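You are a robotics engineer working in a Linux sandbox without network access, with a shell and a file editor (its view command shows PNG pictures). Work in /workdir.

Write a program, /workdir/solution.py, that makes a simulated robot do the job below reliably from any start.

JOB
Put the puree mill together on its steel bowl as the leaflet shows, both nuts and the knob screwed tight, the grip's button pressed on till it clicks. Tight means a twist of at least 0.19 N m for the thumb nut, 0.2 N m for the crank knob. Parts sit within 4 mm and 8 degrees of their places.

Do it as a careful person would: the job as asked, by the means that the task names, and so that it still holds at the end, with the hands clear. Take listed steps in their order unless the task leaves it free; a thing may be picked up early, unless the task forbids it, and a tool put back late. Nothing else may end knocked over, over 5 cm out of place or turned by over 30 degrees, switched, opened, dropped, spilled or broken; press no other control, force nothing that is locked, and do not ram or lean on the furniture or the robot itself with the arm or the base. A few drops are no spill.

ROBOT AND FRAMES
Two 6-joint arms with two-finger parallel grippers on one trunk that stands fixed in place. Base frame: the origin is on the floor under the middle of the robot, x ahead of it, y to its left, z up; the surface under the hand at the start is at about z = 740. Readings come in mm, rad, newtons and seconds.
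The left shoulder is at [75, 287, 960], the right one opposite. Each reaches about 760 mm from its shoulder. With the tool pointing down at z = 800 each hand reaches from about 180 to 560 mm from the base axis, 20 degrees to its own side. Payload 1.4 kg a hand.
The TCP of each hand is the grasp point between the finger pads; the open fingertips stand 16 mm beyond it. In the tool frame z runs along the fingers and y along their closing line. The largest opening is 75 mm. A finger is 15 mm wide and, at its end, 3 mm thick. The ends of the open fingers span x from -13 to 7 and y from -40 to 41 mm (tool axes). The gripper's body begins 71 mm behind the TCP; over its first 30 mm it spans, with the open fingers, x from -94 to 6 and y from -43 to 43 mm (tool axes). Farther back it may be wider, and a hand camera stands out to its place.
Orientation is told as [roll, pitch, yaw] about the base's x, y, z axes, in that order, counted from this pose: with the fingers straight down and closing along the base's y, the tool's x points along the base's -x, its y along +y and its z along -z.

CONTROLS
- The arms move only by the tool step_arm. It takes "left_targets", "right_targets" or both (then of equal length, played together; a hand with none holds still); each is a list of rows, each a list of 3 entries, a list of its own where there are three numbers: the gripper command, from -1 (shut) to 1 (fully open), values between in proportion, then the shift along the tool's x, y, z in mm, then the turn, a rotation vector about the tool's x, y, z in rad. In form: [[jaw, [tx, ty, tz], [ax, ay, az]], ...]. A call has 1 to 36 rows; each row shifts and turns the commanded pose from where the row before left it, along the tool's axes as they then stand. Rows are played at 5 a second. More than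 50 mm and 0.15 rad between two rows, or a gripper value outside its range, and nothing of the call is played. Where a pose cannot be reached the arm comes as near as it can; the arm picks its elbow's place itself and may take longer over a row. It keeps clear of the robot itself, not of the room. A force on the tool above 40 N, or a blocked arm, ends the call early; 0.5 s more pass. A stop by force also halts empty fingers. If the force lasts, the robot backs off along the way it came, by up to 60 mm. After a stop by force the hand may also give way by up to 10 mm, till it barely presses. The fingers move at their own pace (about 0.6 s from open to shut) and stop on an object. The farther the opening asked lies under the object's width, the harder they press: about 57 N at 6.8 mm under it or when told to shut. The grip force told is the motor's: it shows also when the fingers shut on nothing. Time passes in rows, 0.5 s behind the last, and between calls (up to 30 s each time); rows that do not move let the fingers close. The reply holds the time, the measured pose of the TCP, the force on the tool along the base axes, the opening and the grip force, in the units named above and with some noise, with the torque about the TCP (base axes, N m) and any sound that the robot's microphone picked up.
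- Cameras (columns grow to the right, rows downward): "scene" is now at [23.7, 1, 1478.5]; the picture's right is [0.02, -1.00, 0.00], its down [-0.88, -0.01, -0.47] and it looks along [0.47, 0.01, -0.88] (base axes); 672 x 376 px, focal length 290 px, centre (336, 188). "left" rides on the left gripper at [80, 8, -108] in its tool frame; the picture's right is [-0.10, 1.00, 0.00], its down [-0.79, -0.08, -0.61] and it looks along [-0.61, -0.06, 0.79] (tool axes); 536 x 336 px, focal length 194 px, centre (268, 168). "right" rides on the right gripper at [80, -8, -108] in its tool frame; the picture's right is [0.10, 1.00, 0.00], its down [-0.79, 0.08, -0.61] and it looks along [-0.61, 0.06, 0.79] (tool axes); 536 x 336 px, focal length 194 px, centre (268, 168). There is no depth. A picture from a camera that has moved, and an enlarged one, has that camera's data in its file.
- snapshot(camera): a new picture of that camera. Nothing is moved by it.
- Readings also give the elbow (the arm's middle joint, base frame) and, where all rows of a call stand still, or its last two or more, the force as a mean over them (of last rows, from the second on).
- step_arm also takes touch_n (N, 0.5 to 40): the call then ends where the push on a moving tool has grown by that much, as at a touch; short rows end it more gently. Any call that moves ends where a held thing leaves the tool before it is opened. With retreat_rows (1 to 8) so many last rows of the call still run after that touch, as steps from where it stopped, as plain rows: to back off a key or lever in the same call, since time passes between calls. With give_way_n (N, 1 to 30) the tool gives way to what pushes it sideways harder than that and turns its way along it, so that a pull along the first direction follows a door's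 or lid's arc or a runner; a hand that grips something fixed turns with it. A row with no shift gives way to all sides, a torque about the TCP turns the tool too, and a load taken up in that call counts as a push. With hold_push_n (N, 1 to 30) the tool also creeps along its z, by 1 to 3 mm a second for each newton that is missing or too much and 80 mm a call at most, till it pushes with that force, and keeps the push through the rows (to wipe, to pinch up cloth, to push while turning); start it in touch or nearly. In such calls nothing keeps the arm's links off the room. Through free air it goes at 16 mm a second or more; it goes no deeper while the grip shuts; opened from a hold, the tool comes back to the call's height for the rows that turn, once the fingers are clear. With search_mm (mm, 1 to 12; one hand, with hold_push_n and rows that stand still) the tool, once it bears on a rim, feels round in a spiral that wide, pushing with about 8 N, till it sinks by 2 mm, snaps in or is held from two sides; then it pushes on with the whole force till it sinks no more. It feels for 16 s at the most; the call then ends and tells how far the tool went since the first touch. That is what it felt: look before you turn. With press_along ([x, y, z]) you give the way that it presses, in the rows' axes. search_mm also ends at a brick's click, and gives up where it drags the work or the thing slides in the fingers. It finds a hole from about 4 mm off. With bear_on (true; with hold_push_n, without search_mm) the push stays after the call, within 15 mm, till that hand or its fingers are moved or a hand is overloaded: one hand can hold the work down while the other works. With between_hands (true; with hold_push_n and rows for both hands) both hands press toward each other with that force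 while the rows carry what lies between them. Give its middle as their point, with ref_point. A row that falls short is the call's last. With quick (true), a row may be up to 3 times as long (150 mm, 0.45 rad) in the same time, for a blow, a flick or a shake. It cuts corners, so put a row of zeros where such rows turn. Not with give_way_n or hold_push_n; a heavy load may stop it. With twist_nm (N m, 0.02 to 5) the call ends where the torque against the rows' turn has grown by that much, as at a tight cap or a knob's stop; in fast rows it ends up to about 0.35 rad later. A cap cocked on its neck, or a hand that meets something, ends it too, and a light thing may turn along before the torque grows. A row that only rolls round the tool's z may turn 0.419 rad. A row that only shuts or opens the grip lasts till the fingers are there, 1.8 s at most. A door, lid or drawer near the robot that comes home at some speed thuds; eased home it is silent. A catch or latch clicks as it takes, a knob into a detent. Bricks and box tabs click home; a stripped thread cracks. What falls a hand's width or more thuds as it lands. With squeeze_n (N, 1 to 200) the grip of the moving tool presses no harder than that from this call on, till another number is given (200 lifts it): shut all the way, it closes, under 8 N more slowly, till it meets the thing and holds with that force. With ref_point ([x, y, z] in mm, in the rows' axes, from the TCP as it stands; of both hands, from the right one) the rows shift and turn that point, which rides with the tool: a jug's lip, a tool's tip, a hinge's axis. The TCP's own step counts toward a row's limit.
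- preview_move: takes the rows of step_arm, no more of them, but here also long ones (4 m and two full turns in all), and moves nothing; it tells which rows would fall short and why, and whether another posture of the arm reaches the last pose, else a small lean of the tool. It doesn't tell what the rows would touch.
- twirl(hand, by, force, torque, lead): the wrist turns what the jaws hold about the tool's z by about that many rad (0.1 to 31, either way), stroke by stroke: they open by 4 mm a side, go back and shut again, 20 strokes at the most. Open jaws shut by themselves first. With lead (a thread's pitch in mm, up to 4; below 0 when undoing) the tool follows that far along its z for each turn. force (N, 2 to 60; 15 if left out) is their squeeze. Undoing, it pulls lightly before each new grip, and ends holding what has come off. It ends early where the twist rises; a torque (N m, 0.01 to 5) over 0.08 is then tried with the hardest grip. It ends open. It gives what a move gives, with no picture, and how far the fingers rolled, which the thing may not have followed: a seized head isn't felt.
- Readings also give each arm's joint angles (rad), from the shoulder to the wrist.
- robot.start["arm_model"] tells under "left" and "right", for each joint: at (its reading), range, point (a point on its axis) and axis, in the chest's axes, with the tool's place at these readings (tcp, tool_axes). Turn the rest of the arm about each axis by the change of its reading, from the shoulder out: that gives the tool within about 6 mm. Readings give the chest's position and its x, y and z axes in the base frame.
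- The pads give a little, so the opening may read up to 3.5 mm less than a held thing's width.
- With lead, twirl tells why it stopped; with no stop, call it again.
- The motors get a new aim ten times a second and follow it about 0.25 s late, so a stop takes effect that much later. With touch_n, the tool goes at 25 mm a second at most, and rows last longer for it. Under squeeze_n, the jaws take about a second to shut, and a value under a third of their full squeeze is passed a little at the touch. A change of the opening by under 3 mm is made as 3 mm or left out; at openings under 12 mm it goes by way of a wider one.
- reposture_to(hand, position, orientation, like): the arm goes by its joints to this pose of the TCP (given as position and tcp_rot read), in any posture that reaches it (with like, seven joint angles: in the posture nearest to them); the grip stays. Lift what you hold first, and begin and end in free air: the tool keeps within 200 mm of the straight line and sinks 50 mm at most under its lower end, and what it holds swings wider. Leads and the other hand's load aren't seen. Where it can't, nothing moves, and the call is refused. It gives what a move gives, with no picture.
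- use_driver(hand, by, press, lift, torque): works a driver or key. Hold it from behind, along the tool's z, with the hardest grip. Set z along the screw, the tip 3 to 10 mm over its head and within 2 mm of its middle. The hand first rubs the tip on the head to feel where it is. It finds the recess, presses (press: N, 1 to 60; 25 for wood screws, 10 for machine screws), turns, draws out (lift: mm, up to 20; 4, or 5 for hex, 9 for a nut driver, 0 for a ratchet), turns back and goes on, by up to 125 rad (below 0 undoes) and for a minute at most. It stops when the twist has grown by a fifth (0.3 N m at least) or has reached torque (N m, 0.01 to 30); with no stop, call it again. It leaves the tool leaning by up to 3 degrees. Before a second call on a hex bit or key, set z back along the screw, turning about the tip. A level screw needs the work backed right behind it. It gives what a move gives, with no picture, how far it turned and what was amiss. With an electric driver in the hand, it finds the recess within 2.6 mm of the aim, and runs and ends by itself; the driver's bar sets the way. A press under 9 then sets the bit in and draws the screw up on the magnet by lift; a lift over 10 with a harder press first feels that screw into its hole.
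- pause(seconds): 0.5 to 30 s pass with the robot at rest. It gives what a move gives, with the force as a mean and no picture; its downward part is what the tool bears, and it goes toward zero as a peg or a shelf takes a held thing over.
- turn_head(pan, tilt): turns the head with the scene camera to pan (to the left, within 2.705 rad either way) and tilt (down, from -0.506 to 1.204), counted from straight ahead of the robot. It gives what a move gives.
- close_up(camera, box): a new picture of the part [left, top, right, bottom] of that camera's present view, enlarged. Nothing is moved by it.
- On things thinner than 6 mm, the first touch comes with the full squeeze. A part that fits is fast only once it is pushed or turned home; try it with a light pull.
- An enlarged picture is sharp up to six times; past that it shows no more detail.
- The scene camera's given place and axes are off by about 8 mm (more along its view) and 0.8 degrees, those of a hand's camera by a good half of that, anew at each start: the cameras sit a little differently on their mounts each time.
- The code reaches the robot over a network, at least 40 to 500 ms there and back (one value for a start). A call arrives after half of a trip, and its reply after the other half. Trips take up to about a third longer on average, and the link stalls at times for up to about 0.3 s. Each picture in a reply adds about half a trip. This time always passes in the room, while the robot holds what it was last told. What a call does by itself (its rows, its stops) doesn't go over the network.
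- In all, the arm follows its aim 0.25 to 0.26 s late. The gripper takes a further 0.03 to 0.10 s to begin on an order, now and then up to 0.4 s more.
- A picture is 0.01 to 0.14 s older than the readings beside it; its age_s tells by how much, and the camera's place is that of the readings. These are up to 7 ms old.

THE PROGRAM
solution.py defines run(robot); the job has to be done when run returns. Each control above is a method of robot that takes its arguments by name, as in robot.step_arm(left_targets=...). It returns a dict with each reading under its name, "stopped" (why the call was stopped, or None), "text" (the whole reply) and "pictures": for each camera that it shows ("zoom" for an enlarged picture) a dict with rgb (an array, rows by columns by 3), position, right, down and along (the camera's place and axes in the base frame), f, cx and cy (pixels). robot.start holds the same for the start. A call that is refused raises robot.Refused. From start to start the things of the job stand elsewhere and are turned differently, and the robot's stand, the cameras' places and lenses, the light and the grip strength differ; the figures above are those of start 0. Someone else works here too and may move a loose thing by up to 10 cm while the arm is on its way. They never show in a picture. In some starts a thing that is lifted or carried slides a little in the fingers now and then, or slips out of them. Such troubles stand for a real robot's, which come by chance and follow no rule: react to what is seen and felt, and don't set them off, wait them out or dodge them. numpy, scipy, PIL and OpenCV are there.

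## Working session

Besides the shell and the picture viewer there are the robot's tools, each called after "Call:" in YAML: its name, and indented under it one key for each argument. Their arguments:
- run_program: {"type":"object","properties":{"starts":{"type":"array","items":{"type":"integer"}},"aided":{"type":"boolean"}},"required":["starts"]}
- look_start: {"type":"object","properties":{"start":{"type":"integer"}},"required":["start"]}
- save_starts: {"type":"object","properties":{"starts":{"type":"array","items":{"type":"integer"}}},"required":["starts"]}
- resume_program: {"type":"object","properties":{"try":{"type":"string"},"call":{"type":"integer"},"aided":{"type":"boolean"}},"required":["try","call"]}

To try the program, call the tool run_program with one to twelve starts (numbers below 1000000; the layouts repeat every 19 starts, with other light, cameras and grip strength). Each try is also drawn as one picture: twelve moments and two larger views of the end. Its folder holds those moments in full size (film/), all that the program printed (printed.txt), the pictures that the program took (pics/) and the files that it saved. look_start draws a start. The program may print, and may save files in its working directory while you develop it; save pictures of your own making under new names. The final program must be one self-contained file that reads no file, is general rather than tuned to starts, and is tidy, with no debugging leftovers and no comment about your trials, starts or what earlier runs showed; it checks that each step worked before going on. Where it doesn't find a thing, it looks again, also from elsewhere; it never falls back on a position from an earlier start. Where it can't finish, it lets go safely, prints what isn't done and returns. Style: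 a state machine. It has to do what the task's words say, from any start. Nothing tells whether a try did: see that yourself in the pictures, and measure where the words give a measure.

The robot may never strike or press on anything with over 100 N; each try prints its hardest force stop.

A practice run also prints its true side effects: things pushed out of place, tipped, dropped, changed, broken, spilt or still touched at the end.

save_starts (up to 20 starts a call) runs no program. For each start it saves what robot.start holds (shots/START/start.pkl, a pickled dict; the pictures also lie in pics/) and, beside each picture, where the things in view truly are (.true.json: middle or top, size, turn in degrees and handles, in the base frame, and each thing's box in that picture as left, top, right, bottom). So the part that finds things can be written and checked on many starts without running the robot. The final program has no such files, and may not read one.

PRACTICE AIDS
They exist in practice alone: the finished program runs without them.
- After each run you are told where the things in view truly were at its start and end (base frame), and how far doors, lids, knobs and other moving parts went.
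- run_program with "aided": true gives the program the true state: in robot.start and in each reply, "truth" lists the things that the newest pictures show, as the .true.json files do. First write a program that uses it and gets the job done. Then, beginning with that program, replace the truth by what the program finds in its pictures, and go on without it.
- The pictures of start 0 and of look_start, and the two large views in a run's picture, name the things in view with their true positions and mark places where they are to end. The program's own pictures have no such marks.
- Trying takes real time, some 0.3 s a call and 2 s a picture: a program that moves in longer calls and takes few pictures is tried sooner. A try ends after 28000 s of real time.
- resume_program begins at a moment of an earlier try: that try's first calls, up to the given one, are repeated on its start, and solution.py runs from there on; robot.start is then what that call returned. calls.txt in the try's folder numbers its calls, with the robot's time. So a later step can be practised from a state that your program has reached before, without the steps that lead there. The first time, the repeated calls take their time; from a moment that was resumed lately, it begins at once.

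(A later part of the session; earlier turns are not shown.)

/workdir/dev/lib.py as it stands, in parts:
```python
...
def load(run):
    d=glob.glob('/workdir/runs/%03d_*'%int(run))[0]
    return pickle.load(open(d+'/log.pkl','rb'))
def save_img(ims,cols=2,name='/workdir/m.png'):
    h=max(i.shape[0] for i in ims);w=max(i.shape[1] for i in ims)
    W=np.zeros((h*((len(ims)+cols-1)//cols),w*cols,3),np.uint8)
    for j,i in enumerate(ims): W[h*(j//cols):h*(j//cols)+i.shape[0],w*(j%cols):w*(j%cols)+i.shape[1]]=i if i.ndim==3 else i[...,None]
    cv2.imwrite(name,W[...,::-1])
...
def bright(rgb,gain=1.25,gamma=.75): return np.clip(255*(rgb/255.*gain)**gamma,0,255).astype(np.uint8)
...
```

```bash
cd /workdir && cat dev/lib.py dev/base.py dev/exp.py dev/dims.py dev/t10.py lay.py mont.py solution.py
```

```text
import glob,sys,types,pickle,time,os,json
_src=''.join(open(f).read() for f in sorted(glob.glob('/workdir/src/*.py')))
open('/workdir/dev/_mill_%d.py'%os.getpid(),'w').write(_src); os.replace('/workdir/dev/_mill_%d.py'%os.getpid(),'/workdir/dev/mill.py')
sys.dont_write_bytecode=True
import mill
from mill import *
from base import Log
np.set_printoptions(precision=2,suppress=True,linewidth=200)
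def show(c): return np.r_[c[:3],c[3:]/DEG]
def load(run):
    d=glob.glob('/workdir/runs/%03d_*'%int(run))[0]
    return pickle.load(open(d+'/log.pkl','rb'))
def save_img(ims,cols=2,name='/workdir/m.png'):
    h=max(i.shape[0] for i in ims);w=max(i.shape[1] for i in ims)
    W=np.zeros((h*((len(ims)+cols-1)//cols),w*cols,3),np.uint8)
    for j,i in enumerate(ims): W[h*(j//cols):h*(j//cols)+i.shape[0],w*(j%cols):w*(j%cols)+i.shape[1]]=i if i.ndim==3 else i[...,None]
    cv2.imwrite(name,W[...,::-1])
I4=np.eye(4)
def bright(rgb,gain=1.25,gamma=.75): return np.clip(255*(rgb/255.*gain)**gamma,0,255).astype(np.uint8)
def overlay(view,bodies,others=(),size=(536,400),crop=True,label='',margin=12):
    t=EdgeTrack(view,bodies,others)
    px=view.project(t.points)
    lo,hi=(px.min(0)-margin,px.max(0)+margin) if crop and len(px) else (np.zeros(2),view.size-1.)
    s=np.min(np.array(size)/(hi-lo)); o=(lo+hi)/2-np.array(size)/2/s
    im=cv2.warpAffine(bright(view.rgb),np.array([[s,0,-o[0]*s],[0,s,-o[1]*s]]),size,flags=cv2.INTER_CUBIC)
    for p in np.round((px-o)*s).astype(int):
        if 0<=p[0]<size[0] and 0<=p[1]<size[1]: im[p[1],p[0]:p[0]+2]=(255,0,255) if im[p[1],p[0],0]<im[p[1],p[0],1]+30. else (0,255,255)
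    cv2.putText(im,str(label),(3,12),0,.45,(255,255,0))
    return im
def plane(v,o,ex,ey,xr,yr,s,step=10,gain=1.25,gamma=.75):
    X,Y=np.meshgrid(np.arange(xr[0],xr[1],1/s),np.arange(yr[1],yr[0],-1/s))
    uv=v.project(np.array(o)+X[...,None]*ex+Y[...,None]*ey).astype(np.float32)
    im=bright(cv2.remap(v.rgb,uv[...,0],uv[...,1],cv2.INTER_CUBIC),gain,gamma)
    ov=im.copy()
    for x in range(int(np.ceil(xr[0]/step))*step,int(xr[1]),step):
        u=int(round((x-xr[0])*s)); cv2.line(ov,(u,0),(u,im.shape[0]),(0,0,255),1); cv2.putText(im,str(x),(u+1,10),0,.35,(255,255,0))
    for y in range(int(np.ceil(yr[0]/step))*step,int(yr[1]),step):
        u=int(round((yr[1]-y)*s)); cv2.line(ov,(0,u),(im.shape[1],u),(0,0,255),1); cv2.putText(im,str(y),(0,u-1),0,.35,(255,255,0))
    return cv2.addWeighted(im,.8,ov,.2,0)
def side(v,o,xr,yr,s,step=5,**k):
    o=np.array(o,float);return plane(v,o,unit(np.cross(o-v.pose[:3,3],UP)),UP,xr,yr,s,step,**k)
import numpy as np, pickle, time
from scipy.spatial.transform import Rotation as Rot
R0=np.diag([-1.,1,-1])
np.set_printoptions(precision=2,suppress=True,linewidth=200)
def rot_of(rpy): return Rot.from_euler('xyz',rpy).as_matrix()@R0
def T_(R,p):
    T=np.eye(4);T[:3,:3]=R;T[:3,3]=p;return T
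def pose(x,y,z,yaw=0,tilt=0):
    return T_(Rot.from_euler('yz',[-tilt,yaw],degrees=True).as_matrix()@R0,[x,y,z])
def read(r,h): return T_(rot_of(r[h+'_tcp_rot']),r[h+'_position'])
def diff(A,B):
    return np.r_[A[:3,3]-B[:3,3],np.degrees(Rot.from_matrix(A[:3,:3]@B[:3,:3].T).as_rotvec())]
def rows_to(A,B,jaw=1,step=40,ang=0.13):
    p0,Ra,p1,Rb=A[:3,3],A[:3,:3],B[:3,3],B[:3,:3]
    rv=Rot.from_matrix(Ra.T@Rb).as_rotvec()
    n=int(max(1,np.ceil(np.linalg.norm(p1-p0)/step),np.ceil(np.linalg.norm(rv)/ang)))
    rows=[];R=Ra
    for i in range(n):
        rows.append([jaw,(R.T@(p1-p0)/n).tolist(),(rv/n).tolist()])
        R=R@Rot.from_rotvec(rv/n).as_matrix()
    return rows
def fk(m,q,chest=(0,0,960)):
    T=np.eye(4)
    for p,a,q0,qq in zip(m['point'],m['axis'],m['at'],q):
        a=np.array(a,float);p=np.array(p,float)
        if not a.any(): continue
        R=Rot.from_rotvec(a/np.linalg.norm(a)*(qq-q0)).as_matrix()
        T=T@T_(R,p-R@p)
    Rt=Rot.from_matrix(np.array(m['tool_axes']).T).as_matrix()
    return T_(np.eye(3),chest)@T@T_(Rt,m['tcp'])
class Log:
    def __init__(s,robot): s.r=robot;s.log=[('start',{},robot.start)];s.start=robot.start;s.Refused=robot.Refused
    def __getattr__(s,n):
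        def f(**k):
            t=time.time();r=getattr(s.r,n)(**k);r['wall']=time.time()-t;s.log.append((n,k,r));return r
        return f
    def note(s,*a): s.log.append(('note',a,None))
    def save(s): pickle.dump(s.log,open('log.pkl','wb'))
from lib import *
def park_pose(h): sg=SIDES[h]; return tool_pose([120,sg*530,1000],sg*70*DEG)
def setup(robot):
    arms={h:Arm(robot,h) for h in SIDES}
    for h,a in arms.items(): a.move(tool_pose([260,SIDES[h]*400,1000]),park_pose(h))
    robot.turn_head(pan=0,tilt=1.05)
    wide=View(robot.snapshot(camera='scene')['pictures']['scene'])
    tiles=[close_up(robot,'scene',wide,[[x+a,y+b,740] for a in(0,300) for b in (0,460)],2) for x in (150,450) for y in(-690,-230,230)]
    table=TableMap(tiles)
    seen=[]
    for h,a in arms.items():
        for y,yaw in((420,10),(200,-20)):
            a.move(tool_pose([380,SIDES[h]*y,930],SIDES[h]*yaw*DEG))
            v=a.look(table); seen.append((a,a.read,v,v.matched[0],wide.project(v.matched[1])))
        a.move(tool_pose([260,SIDES[h]*400,1000]))
    def res(x):
        T=nudged(wide.pose,np.r_[0,0,0,x[:2],0])
        return np.concatenate([(v.project(wide.on_level(us,pose=T),nudged(v.pose,x[2+6*i:8+6*i]))-uv).ravel() for i,(a,rd,v,uv,us) in enumerate(seen)])
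    x=least_squares(res,np.zeros(2+6*len(seen)),x_scale='jac').x
    print('scene tilt',x[:2]/DEG)
    T=nudged(wide.pose,np.r_[0,0,0,x[:2],0])
    for v in tiles+[wide]: v.pose=T
    for a in arms.values(): a.error.samples=[]
    for i,(a,rd,v,uv,us) in enumerate(seen): a.error.learn(rd,nudged(v.pose,x[2+6*i:8+6*i])@inverse(a.mount))
    return arms,wide,tiles,TableMap(tiles)
def box_pts(c,s): return np.array(c)+np.array(list(itertools.product((-.5,.5),repeat=3)))*s
def P(x,y,z,yaw=0,lean=0): return tool_pose([x,y,z],yaw*DEG,lean*DEG)
import re
def extra(r): return [l for l in r['text'].split('\n') if not re.match(r'(left_|right_|chest|head|time|taken|left joints|right joints|[\d.]+ times)',l)]
def st(a,tag=''):
    print(tag,a.side[0],a.reply['time'],'true',a.pose[:3,3],'read-cmd',show(change_between(a.command,a.read)),'F',a.reading('ft_force'),'T',a.reading('wrist_torque'),'g',a.reading('gripper_width'),a.reading('gripper_force'),*extra(a.reply))
from lib import *
def bowl(ro=66,ri=63,h=74,foot=3,rf=66):
    return Shape().lathe([(0,0),(ro,0),(ro,h),(ri,h),(ri,6),(0,6)]).rings((ro,h),(ri,h),(rf,foot)).flank((ro,foot),(ro,h))
def hopper(ro=72,ri=69,h=66,rl=50,zl=8,rb=57,rfl=67,zf0=8,zf1=11,rs=62,rw=61,zlug=66,lw=15,ll=100,sx=86,st=84):
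    s=Shape().lathe([(rl,0),(rs,0),(rs,zf0),(rfl,zf0),(rfl,zf1),(rw,zf1),(ro,h),(ri,h),(rb,zl),(rl,zl)])
    s.rings((ro,h),(ri,h),(rl,zl),(rb,zl),(rfl,zf0),(rfl,zf1),(rw,zf1),(rs,0)).flank((rw,zf1),(ro,h))
    for g in(1,-1):
        s.prism(g*rectangle(70,ll,-lw,lw),zlug-6,zlug).edge(g*np.array([(73,lw),(ll,lw),(ll,-lw),(73,-lw)]),zlug)
        s.lathe([(0,zlug),(3,zlug),(3,st),(0,st)],(g*sx,0)).flank((3,zlug),(3,st-1),centre=(g*sx,0)).rings((2.2,st),centre=(g*sx,0))
    return s
def disc(r=56,t=2,rp=5,zc=31,rt=3.3,h=35):
    return Shape().lathe([(0,0),(r,0),(r,t),(rp,t),(rp,zc),(rt,h),(0,h)]).rings((r,t),(rt,h)).flank((rp,t),(rp,zc),(rt,h))
def paddle(r=53,a0=0.,a1=5.7596,z0=1.7,z1=25.7,rh=11,zh=37,rs=6,zs=70.8,q=3.9,zq=82.5,rt=2.8,h=95.7,pw=2):
    s=Shape().lathe([(0,0),(rh,0),(rh,zh),(rs,zh),(rs,zs),(rt,zs),(rt,h),(0,h)]).prism(rectangle(-q,q,-q,q),zs,zq)
    s.rings((rh,zh),(rs,zh),(2.2,h)).flank((rh,z1),(rh,zh)).flank((rs,zh),(rs,zs)).flank((rt,zq),(rt,h-1)).edge(rectangle(-q,q,-q,q),zq).edge(rectangle(-q,q,-q,q),zs)
    for c in rectangle(-q,q,-q,q)[:4]: s.edge([(*c,zs),(*c,zq)])
    s.edge(ring_points(r,count=180,start=a0,end=a1),z0+(z1-z0)*np.linspace(0,1,181)**pw)
    for a,z in((a0,z0),(a1,z1)): s.edge([heading(a)[:2]*18,heading(a)[:2]*r],z)
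    return s
def bar(l=100,w=13,t=6,sx=86,rs=4,rc=6.7):
    holes=[ring_points(rs,(sx,0)),ring_points(rs,(-sx,0)),ring_points(rc)]
    s=Shape().prism(rectangle(-l,l,-w,w),0,t,holes).edge(rectangle(-l,l,-w,w),t).edge(rectangle(-l,l,-w,w),0)
    for h in holes: s.edge(h,t).edge(h,0)
    return s
def crank(x0=-11,x1=59,w=11,rr=6,t=12,q=4.4,px=48,rp=4.5,zp=46,rt=3,h=54):
    o=rectangle(x0,x1,-w,w,rr);sq=rectangle(-q,q,-q,q)
    s=Shape().prism(o,0,t,[sq]).edge(o,t).edge(o,0).edge(sq,t).lathe([(0,t),(rp,t),(rp,zp),(rt,zp),(rt,h),(0,h)],(px,0))
    return s.flank((rp,t),(rp,zp),centre=(px,0)).flank((rt,zp),(rt,h-1),centre=(px,0)).rings((rp,t),(rp-.5,zp),(2.2,h),centre=(px,0))
def washer(r=13,ri=3,h=14):
    return Shape().lathe([(ri,0),(r,0),(r,h),(ri,h)]).rings((r,h),(r,0),(ri,h),(ri,0)).flank((r,0),(r,h))
def button(r=8.5,z=11,rt=6,h=14):
    return Shape().lathe([(0,0),(r,0),(r,z),(rt,h),(0,h)]).rings((r,0),(r,z),(rt,h)).flank((r,0),(r,z),(rt,h))
def grip(r0=9,r1=11.2,r2=11.9,r3=11.4,r4=9.5,ri=5,h=34):
    p=[(r0,0),(r1,h/4),(r2,h/2),(r3,h*.75),(r4,h)]
    return Shape().lathe([(ri,0),*p,(ri,h)]).rings((r4,h),(ri,h)).flank(*p)
import inspect
def fit_dims(fn,pose,views,free,tols=(1.5,1,.6,.3,.15,0,0),posefree=(0,1,5),others=(),**given):
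    d={k:float(v.default) for k,v in inspect.signature(fn).parameters.items()};d.update(given)
    for tol in tols:
        sh=fn(**d); J=[];G=[];W=[]
        alt=[fn(**{**d,k:d[k]+.01}) for k in free]
        for v in views:
            t=EdgeTrack(v,[(sh,pose)],others)
            if len(t.points)<5: continue
            t.scan(I4,2.5*(.8+tol*t.scale)); g,w=t.pull(I4,.8+tol*t.scale)
            cols=[t.travel(pose@nudged(I4,np.eye(6)[i]*1e-4)@inverse(pose))/1e-4 for i in posefree]
            eye=apply(inverse(pose),v.pose[:3,3])
            from scipy.spatial import cKDTree
            for a in alt:
                p,tg=a.edges_from(eye);p=apply(pose,p);tg=tg@pose[:3,:3].T
                i=cKDTree(np.c_[p,tg*3]).query(np.c_[t.points,t.tangents*3])[1]
                dp=p[i]-t.points; m=unit(tg[i]+t.tangents); dp-=m*(dp*m).sum(1)[:,None]
                dp[norm(dp)>1]=0
                cols.append(((v.project(t.points+dp)-t.pixels)*t.normals).sum(1)/.01)
            k=min(1,3/t.scale)
            J.append(np.array(cols).T*k);G.append(g*k);W.append(w)
        J,G,W=np.vstack(J),np.concatenate(G),np.concatenate(W)
        H=J.T@(J*W[:,None])+np.eye(J.shape[1])*1.0
        x=np.linalg.solve(H,J.T@(G*W))
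        c=np.zeros(6);c[list(posefree)]=x[:len(posefree)];pose=pose@nudged(I4,c)
        for k,dx in zip(free,x[len(posefree):]): d[k]+=dx
    sd=np.sqrt(np.diag(np.linalg.inv(H)))[len(posefree):]
    print(fn.__name__,pose[:3,3],round(yaw_of(pose)/DEG,1),'score',round(W.mean(),2),' '.join(f'{k}={d[k]:.2f}({s:.2f})' for k,s in zip(free,sd)))
    return fn(**d),pose
from lib import *
data=[]
for run in('004','005'):
    for n,v in pickle.load(open(f'../runs/{run}_start0/views.pkl','rb')):
        if n[0] in('own','ownz') and n[1]>0 and v.f>300:
            v.pose=inverse(n[2])@v.pose; data.append((0 if v.pose[1,3]<0 else 1,float(n[3]),v))
print([(a,b) for a,b,_ in data])
names='t0 t1 t2 t3 zk xb xb1 yb1 xb2 yb2 yb0'.split()
x=np.r_[2.6,7.5,10.4,16.2,-11,-6.2,-22.3,0.2,-42,1.8,0, 0,0,-5, 0,0,0, np.zeros(6)]
def lines(x):
    t0,t1,t2,t3,zk,xb,xb1,yb1,xb2,yb2,yb0=x[:11]
    return [((6,t0,15),(6,t1,zk),30),((6,t1,zk),(6,t2,-18),20),((6,t2,-18),(6,t3,-32),20),((5.6,.4,15.6),(5.6,t0-.4,15.6),8),((4.5,0,16),(xb+1,yb0,16),16),((xb,yb0,16),(xb1,yb1,-4),25),((xb1,yb1,-4),(xb2,yb2,-24),25)]
def pts(x,k,o):
    Pn=[];Tn=[]
    for s in(1,-1):
        for a,b,n in lines(x):
            a,b=[(np.array(p)+[0,o/2,0])*[1,s,1] for p in(a,b)]
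            Pn.append(a+(np.arange(n)[:,None]+.5)/n*(b-a));Tn.append(np.tile(unit(b-a),(n,1)))
    return apply(frame(turn(x[17+3*k:20+3*k]*DEG),x[11+3*k:14+3*k]),np.vstack(Pn)),np.vstack(Tn)
def track(v,p,t):
    tr=EdgeTrack.__new__(EdgeTrack);tr.view=v;tr.points=p;tr.tangents=t;tr.scale=v.f/135;tr.image=blurred(v.rgb.astype(np.float32),.7);return tr
for k in (0,1):
    _,o,v=[d for d in data if d[0]==k][0]
    sh=Shape();sh.points,sh.tangents=pts(np.r_[x[:11],np.zeros(12)],0,o);sh.solids=[lambda p:np.full(len(p),500.)]
    f=Fit([(sh,I4)],I4,[v],[4,4,4,0,0,0],reach=12,tolerance=1.5);print(f.change,f.score);x[11+3*k:14+3*k]=f.change[:3]
for tol in(1.5,1,1,.7,.5,.3,.2,.1,0,0):
    J=[];G=[];W=[]
    for k,o,v in data:
        tr=track(v,*pts(x,k,o));tr.scan(I4,2.5*(.8+tol*tr.scale));g,w=tr.pull(I4,.8+tol*tr.scale)
        J.append(np.array([((v.project(pts(x+e*1e-3,k,o)[0])-tr.pixels)*tr.normals).sum(1)/1e-3 for e in np.eye(len(x))]).T);G.append(g);W.append(w)
    J,G,W=np.vstack(J),np.concatenate(G),np.concatenate(W)
    pr=np.r_[np.zeros(17),np.full(6,1/.3**2)]
    H=J.T@(J*W[:,None])+np.diag(pr)+np.eye(len(x))*.3
    x=x+np.linalg.solve(H,J.T@(G*W)-pr*x)
print(dict(zip(names,x.round(2).tolist())),x[11:17],x[17:],W.mean(),np.sqrt(np.average(G**2,weights=W)));print(np.sqrt(np.diag(np.linalg.inv(H))))
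ims=[]
for k,o,v in [data[i] for i in (0,1,4,6)]:
    sh.points,sh.tangents=pts(x,k,o);ims.append(overlay(v,[(sh,I4)],size=(800,400)))
save_img(ims)
out=[]
sh.points,sh.tangents=pts(np.r_[x[:11],np.zeros(12)],0,75)
for i in range(19):
    s=pickle.load(open(f'../shots/{i}/start.pkl','rb'))
    for h in SIDES:
        v=View(s['pictures'][h]);v.pose=inverse(frame(Rotation.from_euler('xyz',s[h+'_tcp_rot']).as_matrix()@TOOL_DOWN,s[h+'_position']))@v.pose
        f=Fit([(sh,I4)],I4,[v],[6,6,6,.005,.005,.005],reach=15,tolerance=2);out.append(np.r_[f.change[:3],f.score])
out=np.array(out);print(out[:2]);print(out.mean(0),out.std(0),out.min(0),out.max(0))
import json,pickle,numpy as np
def things(i):
    th={}
    for c in ['scene','left','right']:
        for t in json.load(open(f'/workdir/shots/{i}/pics/000_{c}.true.json'))['things']:
            th[(t['name'],tuple(t['centre']))]=t
    return list(th.values())
if __name__=='__main__':
    import cv2
    W=np.full((4*300,5*400,3),255,np.uint8)
    allp={}
    for i in range(19):
        ox,oy=(i%5)*400,(i//5)*300
        P=lambda x,y:(int(ox+200-y/3),int(oy+280-x/3))
        cv2.putText(W,str(i),(ox+5,oy+20),0,.6,(0,0,0))
        cv2.rectangle(W,(ox,oy),(ox+400,oy+300),(0,0,0))
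        for sg in(1,-1):
            cv2.circle(W,P(60,sg*300),5,(0,0,0),-1)
            cv2.ellipse(W,P(60,sg*300),(183,183),0,240 if sg==1 else 180,360 if sg==1 else 300,(200,200,200))
        T=things(i)
        print(i,len(T),[t['name'] for t in T if t['tilt']!=0])
        for t in T:
            x,y,z=t['centre'];a=np.radians(t['yaw']);l,w,_=t['size']
            allp.setdefault(t['name'],[]).append([x,y,z,*t['size'],t['yaw']])
            col={'thumb nut':(0,160,200),'grip button':(0,0,255),'cross bar':(0,0,255),'wooden grip':(50,100,160),'mill spring':(255,0,0),'mill paddle':(0,150,0),'sieve disc':(200,0,200)}.get(t['name'],(0,0,0))
            if abs(l-w)<3: cv2.circle(W,P(x,y),int(l/6),col,-1 if t['name']=='crank knob' else 1)
            else:
                if t['name']=='mill hopper': cv2.circle(W,P(x,y),24,col); w=28
                pts=[P(x+sx*l/2*np.cos(a)-sy*w/2*np.sin(a),y+sx*l/2*np.sin(a)+sy*w/2*np.cos(a)) for sx,sy in((1,1),(1,-1),(-1,-1),(-1,1))]
                cv2.polylines(W,[np.array(pts)],True,col)
    cv2.imwrite('m.png',W)
    for k,v in allp.items(): print(k,len(v),np.min(v,0),np.max(v,0))
import sys
from PIL import Image, ImageDraw
def mont(files,out,cols=2,scale=1.0):
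    ims=[Image.open(f).convert('RGB') for f in files]
    w=int(max(i.width for i in ims)*scale);h=int(max(i.height for i in ims)*scale)
    rows=(len(ims)+cols-1)//cols
    W=Image.new('RGB',(w*cols,h*rows))
    for j,i in enumerate(ims):
        if scale!=1: i=i.resize((int(i.width*scale),int(i.height*scale)),Image.LANCZOS)
        ImageDraw.Draw(i).text((2,2),'/'.join(files[j].split('/')[-3:]).replace('pics/','').replace('runs/','')[:-4],fill=(255,255,0))
        W.paste(i,(w*(j%cols),h*(j//cols)))
    W.save(out)
if __name__=='__main__':
    mont(sys.argv[3:],'m.png',int(sys.argv[1]),float(sys.argv[2]))
import sys; sys.path.insert(0,'/workdir/dev')
from exp import *
V=[]
def run(robot):
    robot=Log(robot)
    try: go(robot)
    finally: robot.save(); pickle.dump(V,open('views.pkl','wb'))
def go(robot):
    arms,wide,tiles,table=setup(robot)
    L,R=arms['left'],arms['right']
    def shoot(a):
        v=a.look(table); return v
    R.move(P(300,-100,950,0,0),P(300,-100,870,0,0))
    L.move(P(300,100,1010,-90,70)); st(L)
    for yaw,op in((0,75),(0,26),(0,0),(90,75),(90,26)):
        R.opening=op; R.move(*[P(300,-100,870,yaw,0)]*5); w=shoot(R); st(R)
        V.append((('own',op,R.pose,R.reading('gripper_width')),w))
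        V.append((('ownz',op,R.pose,R.reading('gripper_width')),close_up(robot,'right',w,apply(R.pose,box_pts([0,0,-5],[20,90,50])))))
        v=shoot(L); V.append((('grip',op,R.pose,v.matched is not None),v))
        V.append((('gripz',op,R.pose),close_up(robot,'left',v,apply(R.pose,box_pts([0,0,-100],[200,60,250])))))
        V.append((('tip',op,R.pose),close_up(robot,'left',v,apply(R.pose,box_pts([-10,0,-15],[50,80,70])))))
    L.move(P(260,400,1000))
    # dither test
    rng=np.random.default_rng(0)
    base=P(320,-60,900,45)
    for mode in range(4):
        E=[];Et=[]
        for i in range(5):
            R.play([shifted(base,rng.normal(size=3)*15)])
            seq=[base]
            d=np.r_[heading(135*DEG)+.6*heading(45*DEG)+1.2*UP,0,0,.004]
            if mode==1: seq=[nudged(base,d*a) for a in(5,-4,3,-2.2,1.6,-1.1,.6,0)]
            if mode==2: seq=[nudged(base,d*a) for a in np.repeat((3.5,-2.6,2,-1.5,1,-.6,0),2)]
            if mode==3: seq=[shifted(base,(4-j*.25)*(heading(j*1.5)+1.3*UP*np.sin(j*1.5+1))) for j in range(17)]
            R.play(seq); shoot(R); E.append(show(change_between(base,R.read))); Et.append(show(change_between(base,R.pose)))
        print('mode',mode,np.mean(E,0),np.std(E,0),np.std(Et,0))
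    # bowl
    c=np.array([412,16.5,800.]);g=c+64.5*heading(-50*DEG)
    R.opening=45;R.move(P(*g[:2],860,40));shoot(R);R.move(P(*g,40),pace=15);st(R)
    R.opening=0;R.play([R.command]*3);st(R);V.append(('b',shoot(R)))
    R.move(P(*g[:2],825,40),pace=8);st(R);V.append(('b',shoot(R)));st(R)
    R.move(P(g[0]-80,g[1]+20,825,40),pace=15);shoot(R);st(R)
    V.append(('b',close_up(robot,'scene',wide,box_pts([330,30,800],180))))
    R.move(P(g[0]-80,g[1]+20,785,40),pace=5,touch_n=5);st(R,'touch')
    R.play([R.command]*3);st(R,'still')
    R.opening=30;R.play([R.command]*3);st(R,'open');R.move(P(g[0]-80,g[1]+20,880,40));st(R,'up')
    # touch the table
    R.move(P(350,-300,880,0),P(350,-300,775,0));shoot(R);st(R)
    for tn in(3,6):
        R.move(P(350,-300,740,0),pace=2,touch_n=tn);st(R,'touch');V.append((('touch',R.pose),shoot(R)));st(R)
        R.play([R.command]*3);st(R,'still')
        R.move(P(350,-300,775,0));st(R,'up')
    for z in range(764,744,-2):
        R.move(P(350,-300,z,0));st(R,z)
    shoot(R);st(R)
    R.move(P(350,-300,800,0))
```

View /workdir/start0/pics/000_scene.png

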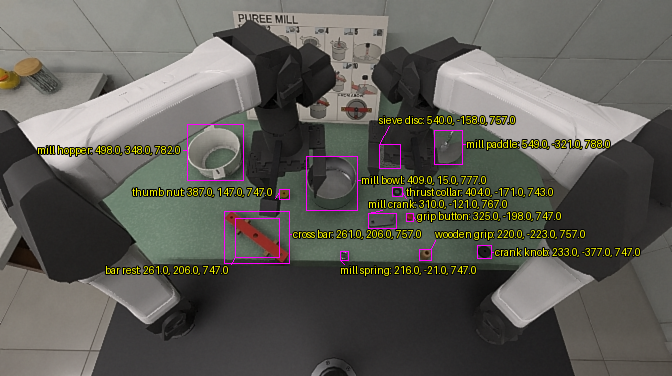

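```bash
cd /workdir && python3 lay.py | tail -16 && ls runs/004_start0 runs/004_start0/pics | head -80 && cat shots/0/pics/000_scene.true.json | head -c 3000
```

```text
17 14 []
18 14 []
mill bowl 19 [ 365.  -82.  777.  132.  132.   74. -174.] [592. 191. 777. 132. 132.  74. 169.]
mill hopper 19 [ 451.  151.  782.  200.  144.   84. -179.] [645. 487. 782. 200. 144.  84. 170.]
sieve disc 19 [ 350. -426.  757.  112.  112.   35. -175.] [635. -55. 757. 112. 112.  35. 175.]
mill paddle 19 [ 222. -556.  788.  106.  106.   96. -174.] [ 631. -275.  788.  106.  106.   96.  170.]
mill spring 19 [ 216. -282.  747.   19.   18.   15. -169.] [628. 356. 747.  19.  18.  15. 166.]
thrust collar 19 [ 204. -398.  743.   26.   26.    6. -176.] [559. 359. 743.  26.  26.   6. 178.]
cross bar 19 [ 238.   54.  757.  200.   26.    6. -125.] [431. 383. 757. 200.  26.   6. -70.]
mill crank 19 [ 217. -471.  767.   70.   22.   54. -158.] [635. 157. 767.  70.  22.  54. 176.]
wooden grip 19 [ 220. -465.  757.   24.   23.   34. -120.] [653. 210. 757.  24.  23.  34. 176.]
thumb nut 38 [ 208. -346.  747.   26.   26.   14. -168.] [616. 428. 747.  26.  26.  14. 179.]
crank knob 19 [ 222. -377.  747.   30.   30.   14. -151.] [648.  62. 747.  30.  30.  14. 175.]
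grip button 19 [ 205. -498.  747.   17.   17.   14. -164.] [627.  84. 747.  17.  17.  14. 163.]
bar rest 19 [ 238.   54.  747.  110.   48.   14. -125.] [431. 383. 747. 110.  48.  14. -70.]
leaflet 2 [705.  17. 873. 420. 193. 265. -96.] [722.  27. 873. 420. 193. 265. -91.]
runs/004_start0:
calls.txt
film
film.png
log.pkl
pics
printed.txt
solution.py
views.pkl

runs/004_start0/pics:
000_left.json
000_left.png
000_right.json
000_right.png
000_scene.json
000_scene.png
005_scene.json
005_scene.png
006_zoom.json
006_zoom.png
007_zoom.json
007_zoom.png
008_zoom.json
008_zoom.png
009_zoom.json
009_zoom.png
010_zoom.json
010_zoom.png
011_zoom.json
011_zoom.png
013_left.json
013_left.png
016_left.json
016_left.png
019_right.json
019_right.png
022_right.json
022_right.png
024_zoom.json
024_zoom.png
025_zoom.json
025_zoom.png
026_zoom.json
026_zoom.png
027_zoom.json
027_zoom.png
028_zoom.json
028_zoom.png
029_zoom.json
029_zoom.png
030_zoom.json
030_zoom.png
031_zoom.json
031_zoom.png
032_zoom.json
032_zoom.png
033_zoom.json
033_zoom.png
034_zoom.json
034_zoom.png
035_zoom.json
035_zoom.png
036_zoom.json
036_zoom.png
039_left.json
039_left.png
040_zoom.json
040_zoom.png
041_zoom.json
041_zoom.png
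043_left.json
043_left.png
044_zoom.json
044_zoom.png
046_zoom.json
046_zoom.png
048_left.json
048_left.png
049_zoom.json
{"time_s": 0.0, "things": [{"name": "mill bowl", "centre": [409.0, 15.0, 777.0], "size": [132.0, 132.0, 74.0], "yaw": -110.0, "tilt": 0, "foot_top_z": [740.0, 814.0], "box": [306, 156, 357, 210]}, {"name": "mill hopper", "centre": [498.0, 348.0, 782.0], "size": [200.0, 144.0, 84.0], "yaw": -159.0, "tilt": 0, "foot_top_z": [740.0, 824.0], "box": [187, 124, 243, 180]}, {"name": "sieve disc", "centre": [540.0, -158.0, 757.0], "size": [112.0, 112.0, 35.0], "yaw": 81.0, "tilt": 0, "foot_top_z": [740.0, 775.0], "box": [379, 144, 400, 168]}, {"name": "mill paddle", "centre": [549.0, -321.0, 788.0], "size": [106.0, 106.0, 96.0], "yaw": -41.0, "tilt": 0, "foot_top_z": [740.0, 836.0], "box": [434, 130, 462, 164]}, {"name": "mill spring", "centre": [216.0, -21.0, 747.0], "size": [19.0, 18.0, 15.0], "yaw": 135.0, "tilt": 0, "foot_top_z": [740.0, 755.0], "box": [340, 251, 348, 260]}, {"name": "thrust collar", "centre": [404.0, -171.0, 743.0], "size": [26.0, 26.0, 6.0], "yaw": 120.0, "tilt": 0, "foot_top_z": [740.0, 746.0], "box": [392, 187, 402, 196]}, {"name": "cross bar", "centre": [261.0, 206.0, 757.0], "size": [200.0, 26.0, 6.0], "yaw": -125.0, "tilt": 0, "foot_top_z": [754.0, 760.0], "box": [224, 211, 289, 263]}, {"name": "mill crank", "centre": [310.0, -121.0, 767.0], "size": [70.0, 22.0, 54.0], "yaw": -83.0, "tilt": 0, "foot_top_z": [740.0, 794.0], "box": [368, 213, 396, 228]}, {"name": "wooden grip", "centre": [220.0, -223.0, 757.0], "size": [24.0, 23.0, 34.0], "yaw": -119.0, "tilt": 0, "foot_top_z": [740.0, 774.0], "box": [419, 249, 431, 260]}, {"name": "thumb nut", "centre": [387.0, 147.0, 747.0], "size": [26.0, 26.0, 14.0], "yaw": -9.0, "tilt": 0, "foot_top_z":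 [740.0, 754.0], "box": [279, 189, 289, 199]}, {"name": "thumb nut", "centre": [514.0, 171.0, 747.0], "size": [26.0, 26.0, 14.0], "yaw": -157.0, "tilt": 0, "foot_top_z": [740.0, 754.0]}, {"name": "crank knob", "centre": [233.0, -377.0, 747.0], "size": [30.0, 30.0, 14.0], "yaw": 168.0, "tilt": 0, "foot_top_z": [740.0, 754.0], "box": [477, 245, 491, 258]}, {"name": "grip button", "centre": [325.0, -198.0, 747.0], "size": [17.0, 17.0, 14.0], "yaw": -38.0, "tilt": 0, "foot_top_z": [740.0, 754.0], "box": [406, 213, 413, 221]}, {"name": "bar rest", "centre": [261.0, 206.0, 747.0], "size": [110.0, 48.0, 14.0], "yaw": -125.0, "tilt": 0, "foot_top_z": [740.0, 754.0], "box": [235, 218, 279, 257]}]}
```

View /workdir/m.png

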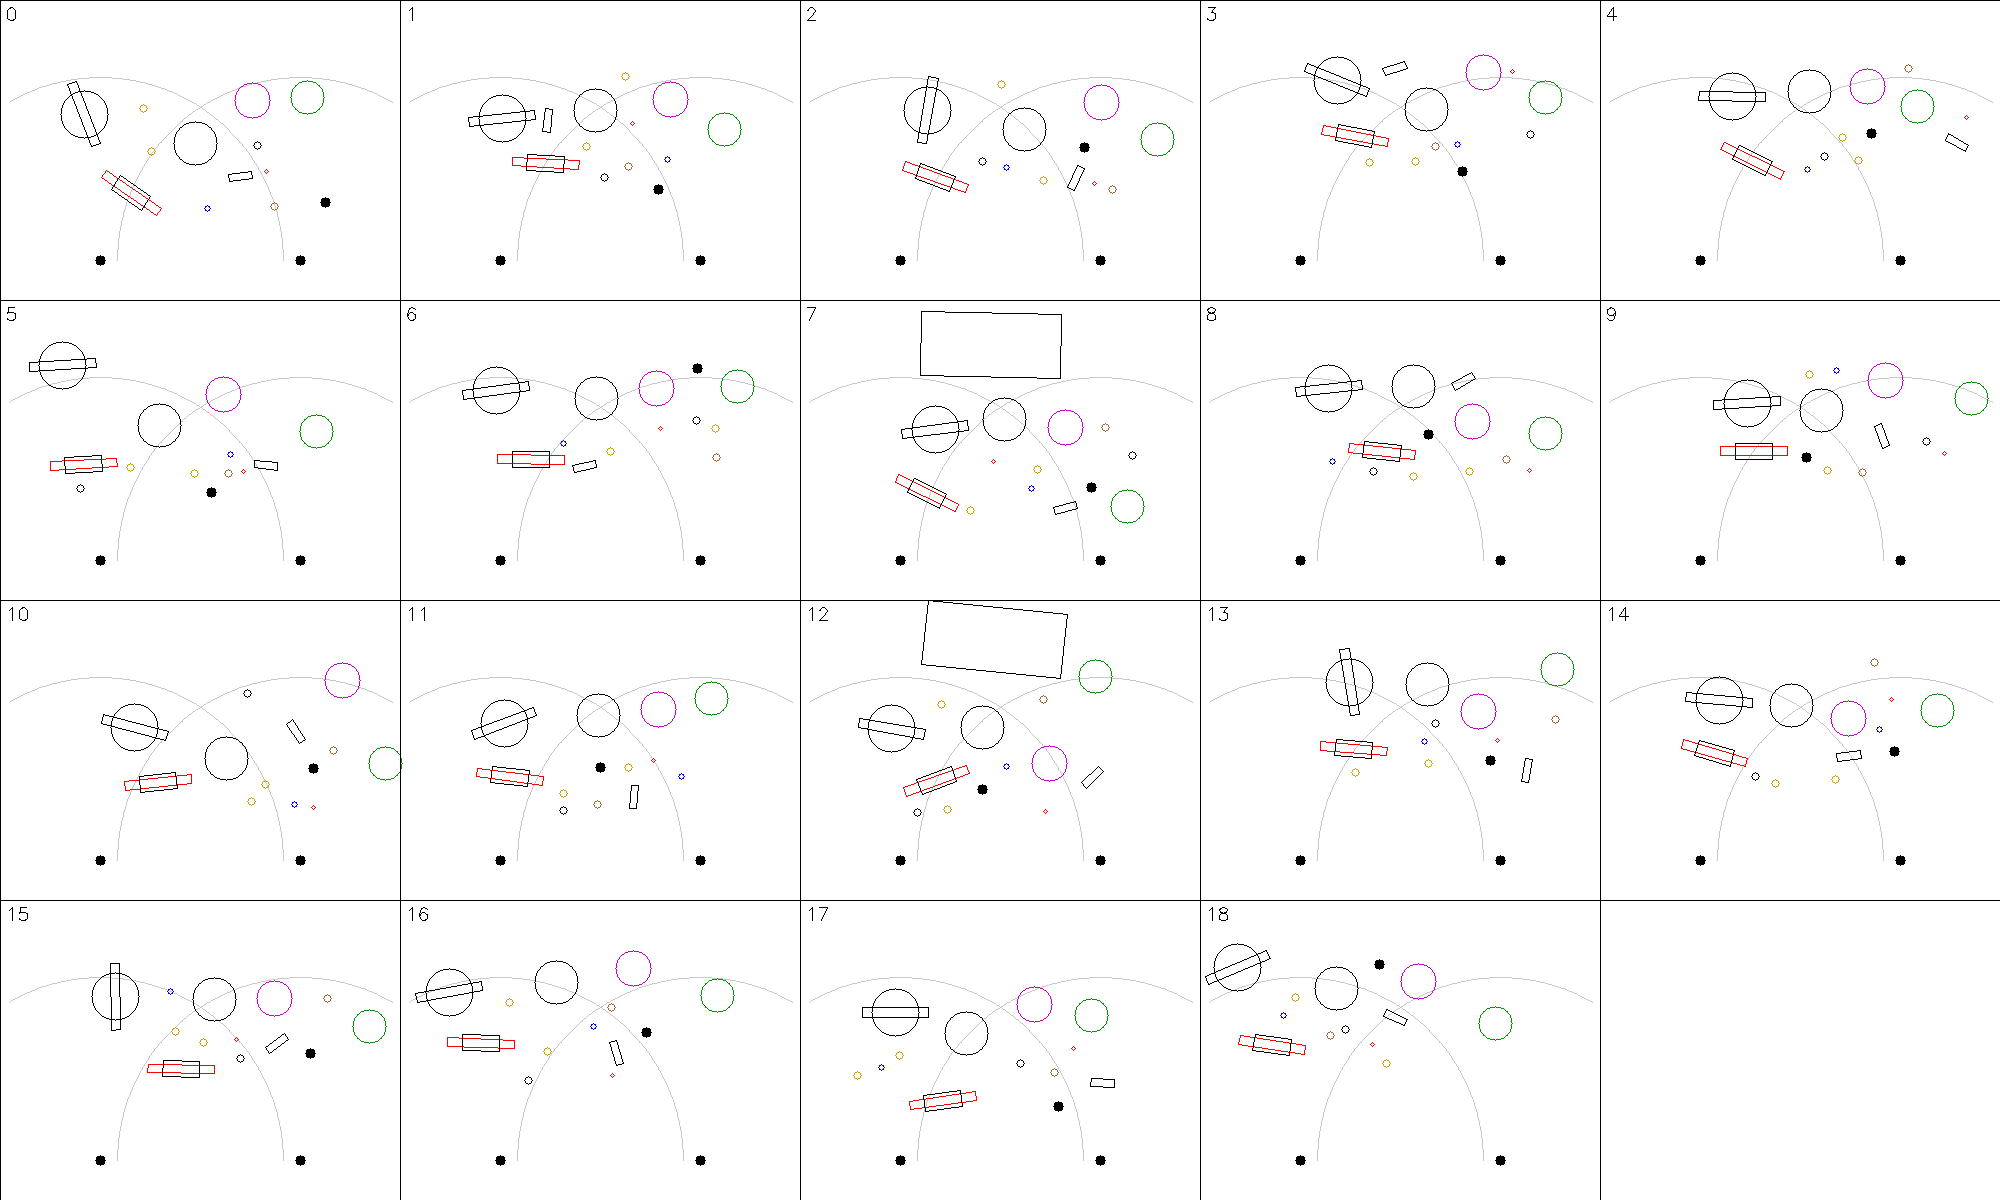

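```bash
cd /workdir/dev && cat > t11.py <<'E'
from lib import *
V=pickle.load(open('../runs/005_start0/views.pkl','rb'))
ims=[]
for n,v in V:
    if n[0]=='gripz': ims.append(bright(v.rgb,1.6,.6))
    if n[0]=='own' and n[1]==26: own=bright(v.rgb)
save_img(ims+[own],3)
E
python3 t11.py
```

```text
(no output)
```

View /workdir/m.png

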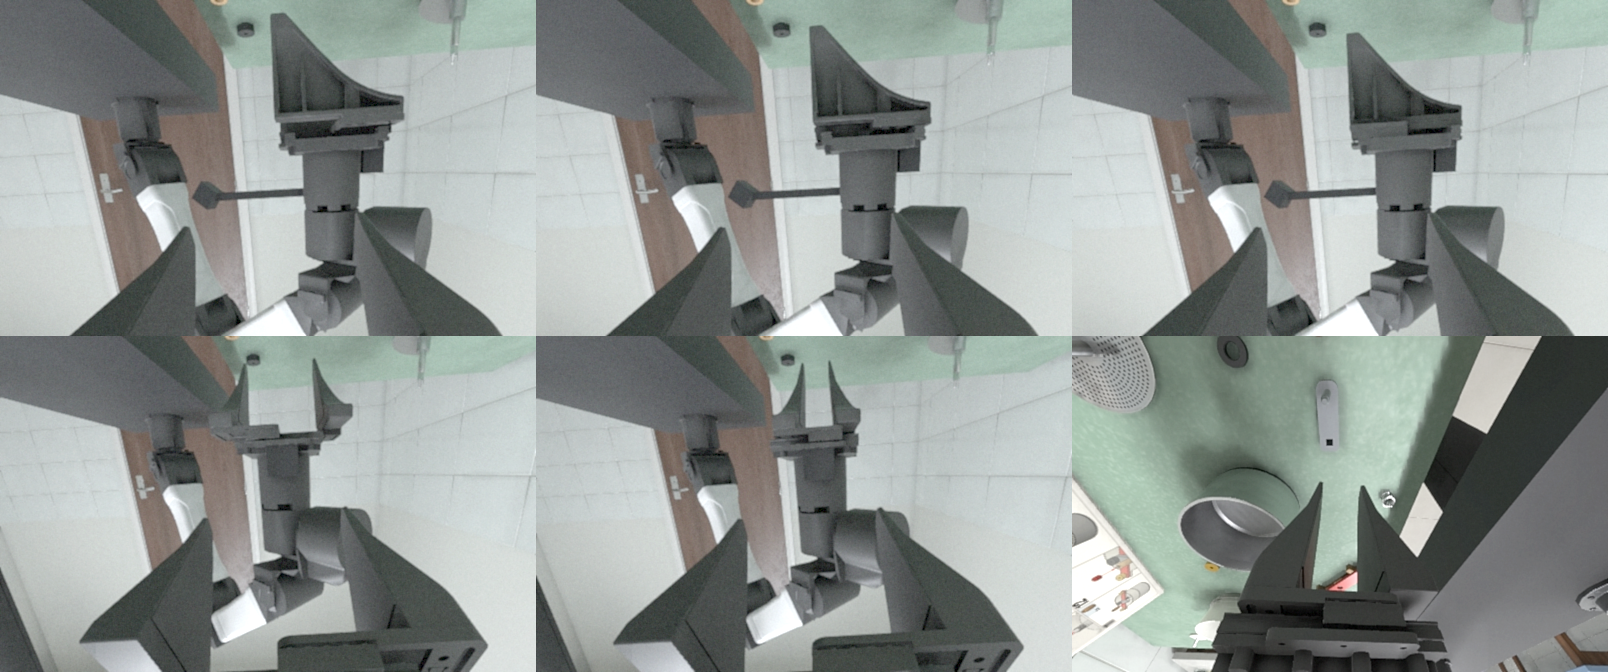

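```bash
cd /workdir/dev && cat > t11.py <<'E'
from lib import *
V=pickle.load(open('../runs/004_start0/views.pkl','rb'))
print([(i,n[:2] if not isinstance(n,str) else n,round(v.f)) for i,(n,v) in enumerate(V)])
ims=[bright(v.rgb) for n,v in V if any(k in str(n[:2]) for k in('spring','paddle','nut','knob')) and v.f>300 and v.rgb.shape[1]==536]
save_img(ims[:12],3)
E
python3 t11.py
```

```text
[(0, 'wide', 290), (1, 'tile', 924), (2, 'tile', 974), (3, 'tile', 924), (4, 'tile', 1125), (5, 'tile', 1211), (6, 'tile', 1125), (7, 'mill bowl', 1732), (8, 'mill hopper', 1455), (9, 'sieve disc', 1732), (10, 'mill paddle', 1732), (11, 'mill spring', 1732), (12, 'thrust collar', 1732), (13, 'cross bar', 1475), (14, 'mill crank', 1732), (15, 'wooden grip', 1732), (16, 'thumb nut', 1732), (17, 'crank knob', 1732), (18, 'grip button', 1732), (19, 'bar rest', 1732), (20, 'w', 194), (21, 'mill hopper', 343), (22, 'mill hopper', 956), (23, 'w', 194), (24, 'mill hopper', 422), (25, 'mill hopper', 810), (26, 'w', 194), (27, 'cross bar', 227), (28, 'cross bar', 589), (29, 'w', 194), (30, 'thumb nut', 1152), (31, 'mill bowl', 580), (32, 'w', 194), (33, 'mill paddle', 471), (34, 'mill paddle', 1092), (35, 'w', 194), (36, 'mill paddle', 455), (37, 'mill paddle', 1152), (38, 'sieve disc', 602), (39, 'w', 194), (40, 'sieve disc', 657), (41, 'sieve disc', 1152), (42, 'mill paddle', 215), (43, 'w', 194), (44, 'thrust collar', 1152), (45, 'grip button', 1152), (46, 'mill crank', 369), (47, 'w', 194), (48, 'mill crank', 625), (49, 'grip button', 1152), (50, 'w', 194), (51, 'mill spring', 1152), (52, 'w', 194), (53, 'wooden grip', 1152), (54, 'w', 194), (55, 'crank knob', 1152), (56, 'w', 194), (57, 'w', 194), (58, ('own', 75), 617), (59, 'w', 194), (60, ('grip', 75), 194), (61, ('grip', 75), 340), (62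, ('tip', 75), 985), (63, 'w', 194), (64, ('own', 26), 617), (65, 'w', 194), (66, ('grip', 26), 194), (67, ('grip', 26), 339), (68, ('tip', 26), 985), (69, 'w', 194), (70, ('own', 0), 617), (71, 'w', 194), (72, ('grip', 0), 194), (73, ('grip', 0), 340), (74, ('tip', 0), 985), (75, 'w', 194), (76, ('own', 75), 617), (77, 'w', 194), (78, ('grip', 75), 194), (79, ('grip', 75), 344), (80, ('tip', 75), 985), (81, 'w', 194), (82, ('own', 75), 617), (83, 'w', 194), (84, ('grip', 75), 194), (85, ('grip', 75), 292), (86, ('tip', 75), 997), (87, ('own', 75), 617), (88, 'w', 194), (89, 'mill bowl', 215), (90, 'w', 194), (91, 'mill bowl', 215), (92, 'w', 194), (93, 'mill bowl', 215), (94, 'w', 194), (95, 'mill bowl', 241)]Traceback (most recent call last):
  File "/workdir/dev/t11.py", line 5, in <module>
    save_img(ims[:12],3)
    ~~~~~~~~^^^^^^^^^^^^
  File "/workdir/dev/lib.py", line 14, in save_img
    h=max(i.shape[0] for i in ims);w=max(i.shape[1] for i in ims)
ValueError: max() iterable argument is empty
```

View /workdir/m.png

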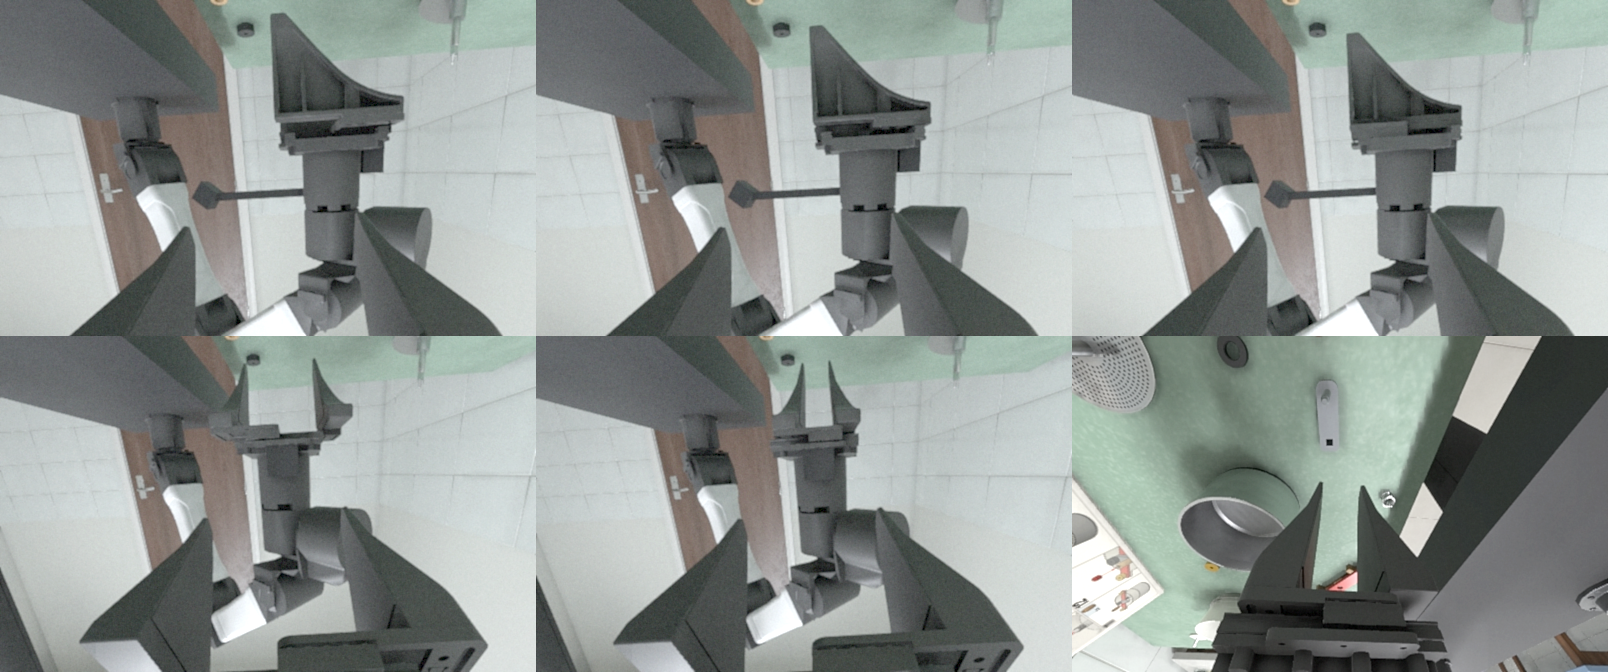

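```bash
cd /workdir/dev && cat > t11.py <<'E'
from lib import *
V=pickle.load(open('../runs/004_start0/views.pkl','rb'))
print(V[51][1].rgb.shape,V[11][1].rgb.shape)
save_img([cv2.resize(bright(V[i][1].rgb),(536,336),interpolation=cv2.INTER_AREA) for i in (51,11,30,55,44,49,53,48,36,37,21,27)],3)
E
python3 t11.py
```

```text
(336, 536, 3) (376, 672, 3)
```

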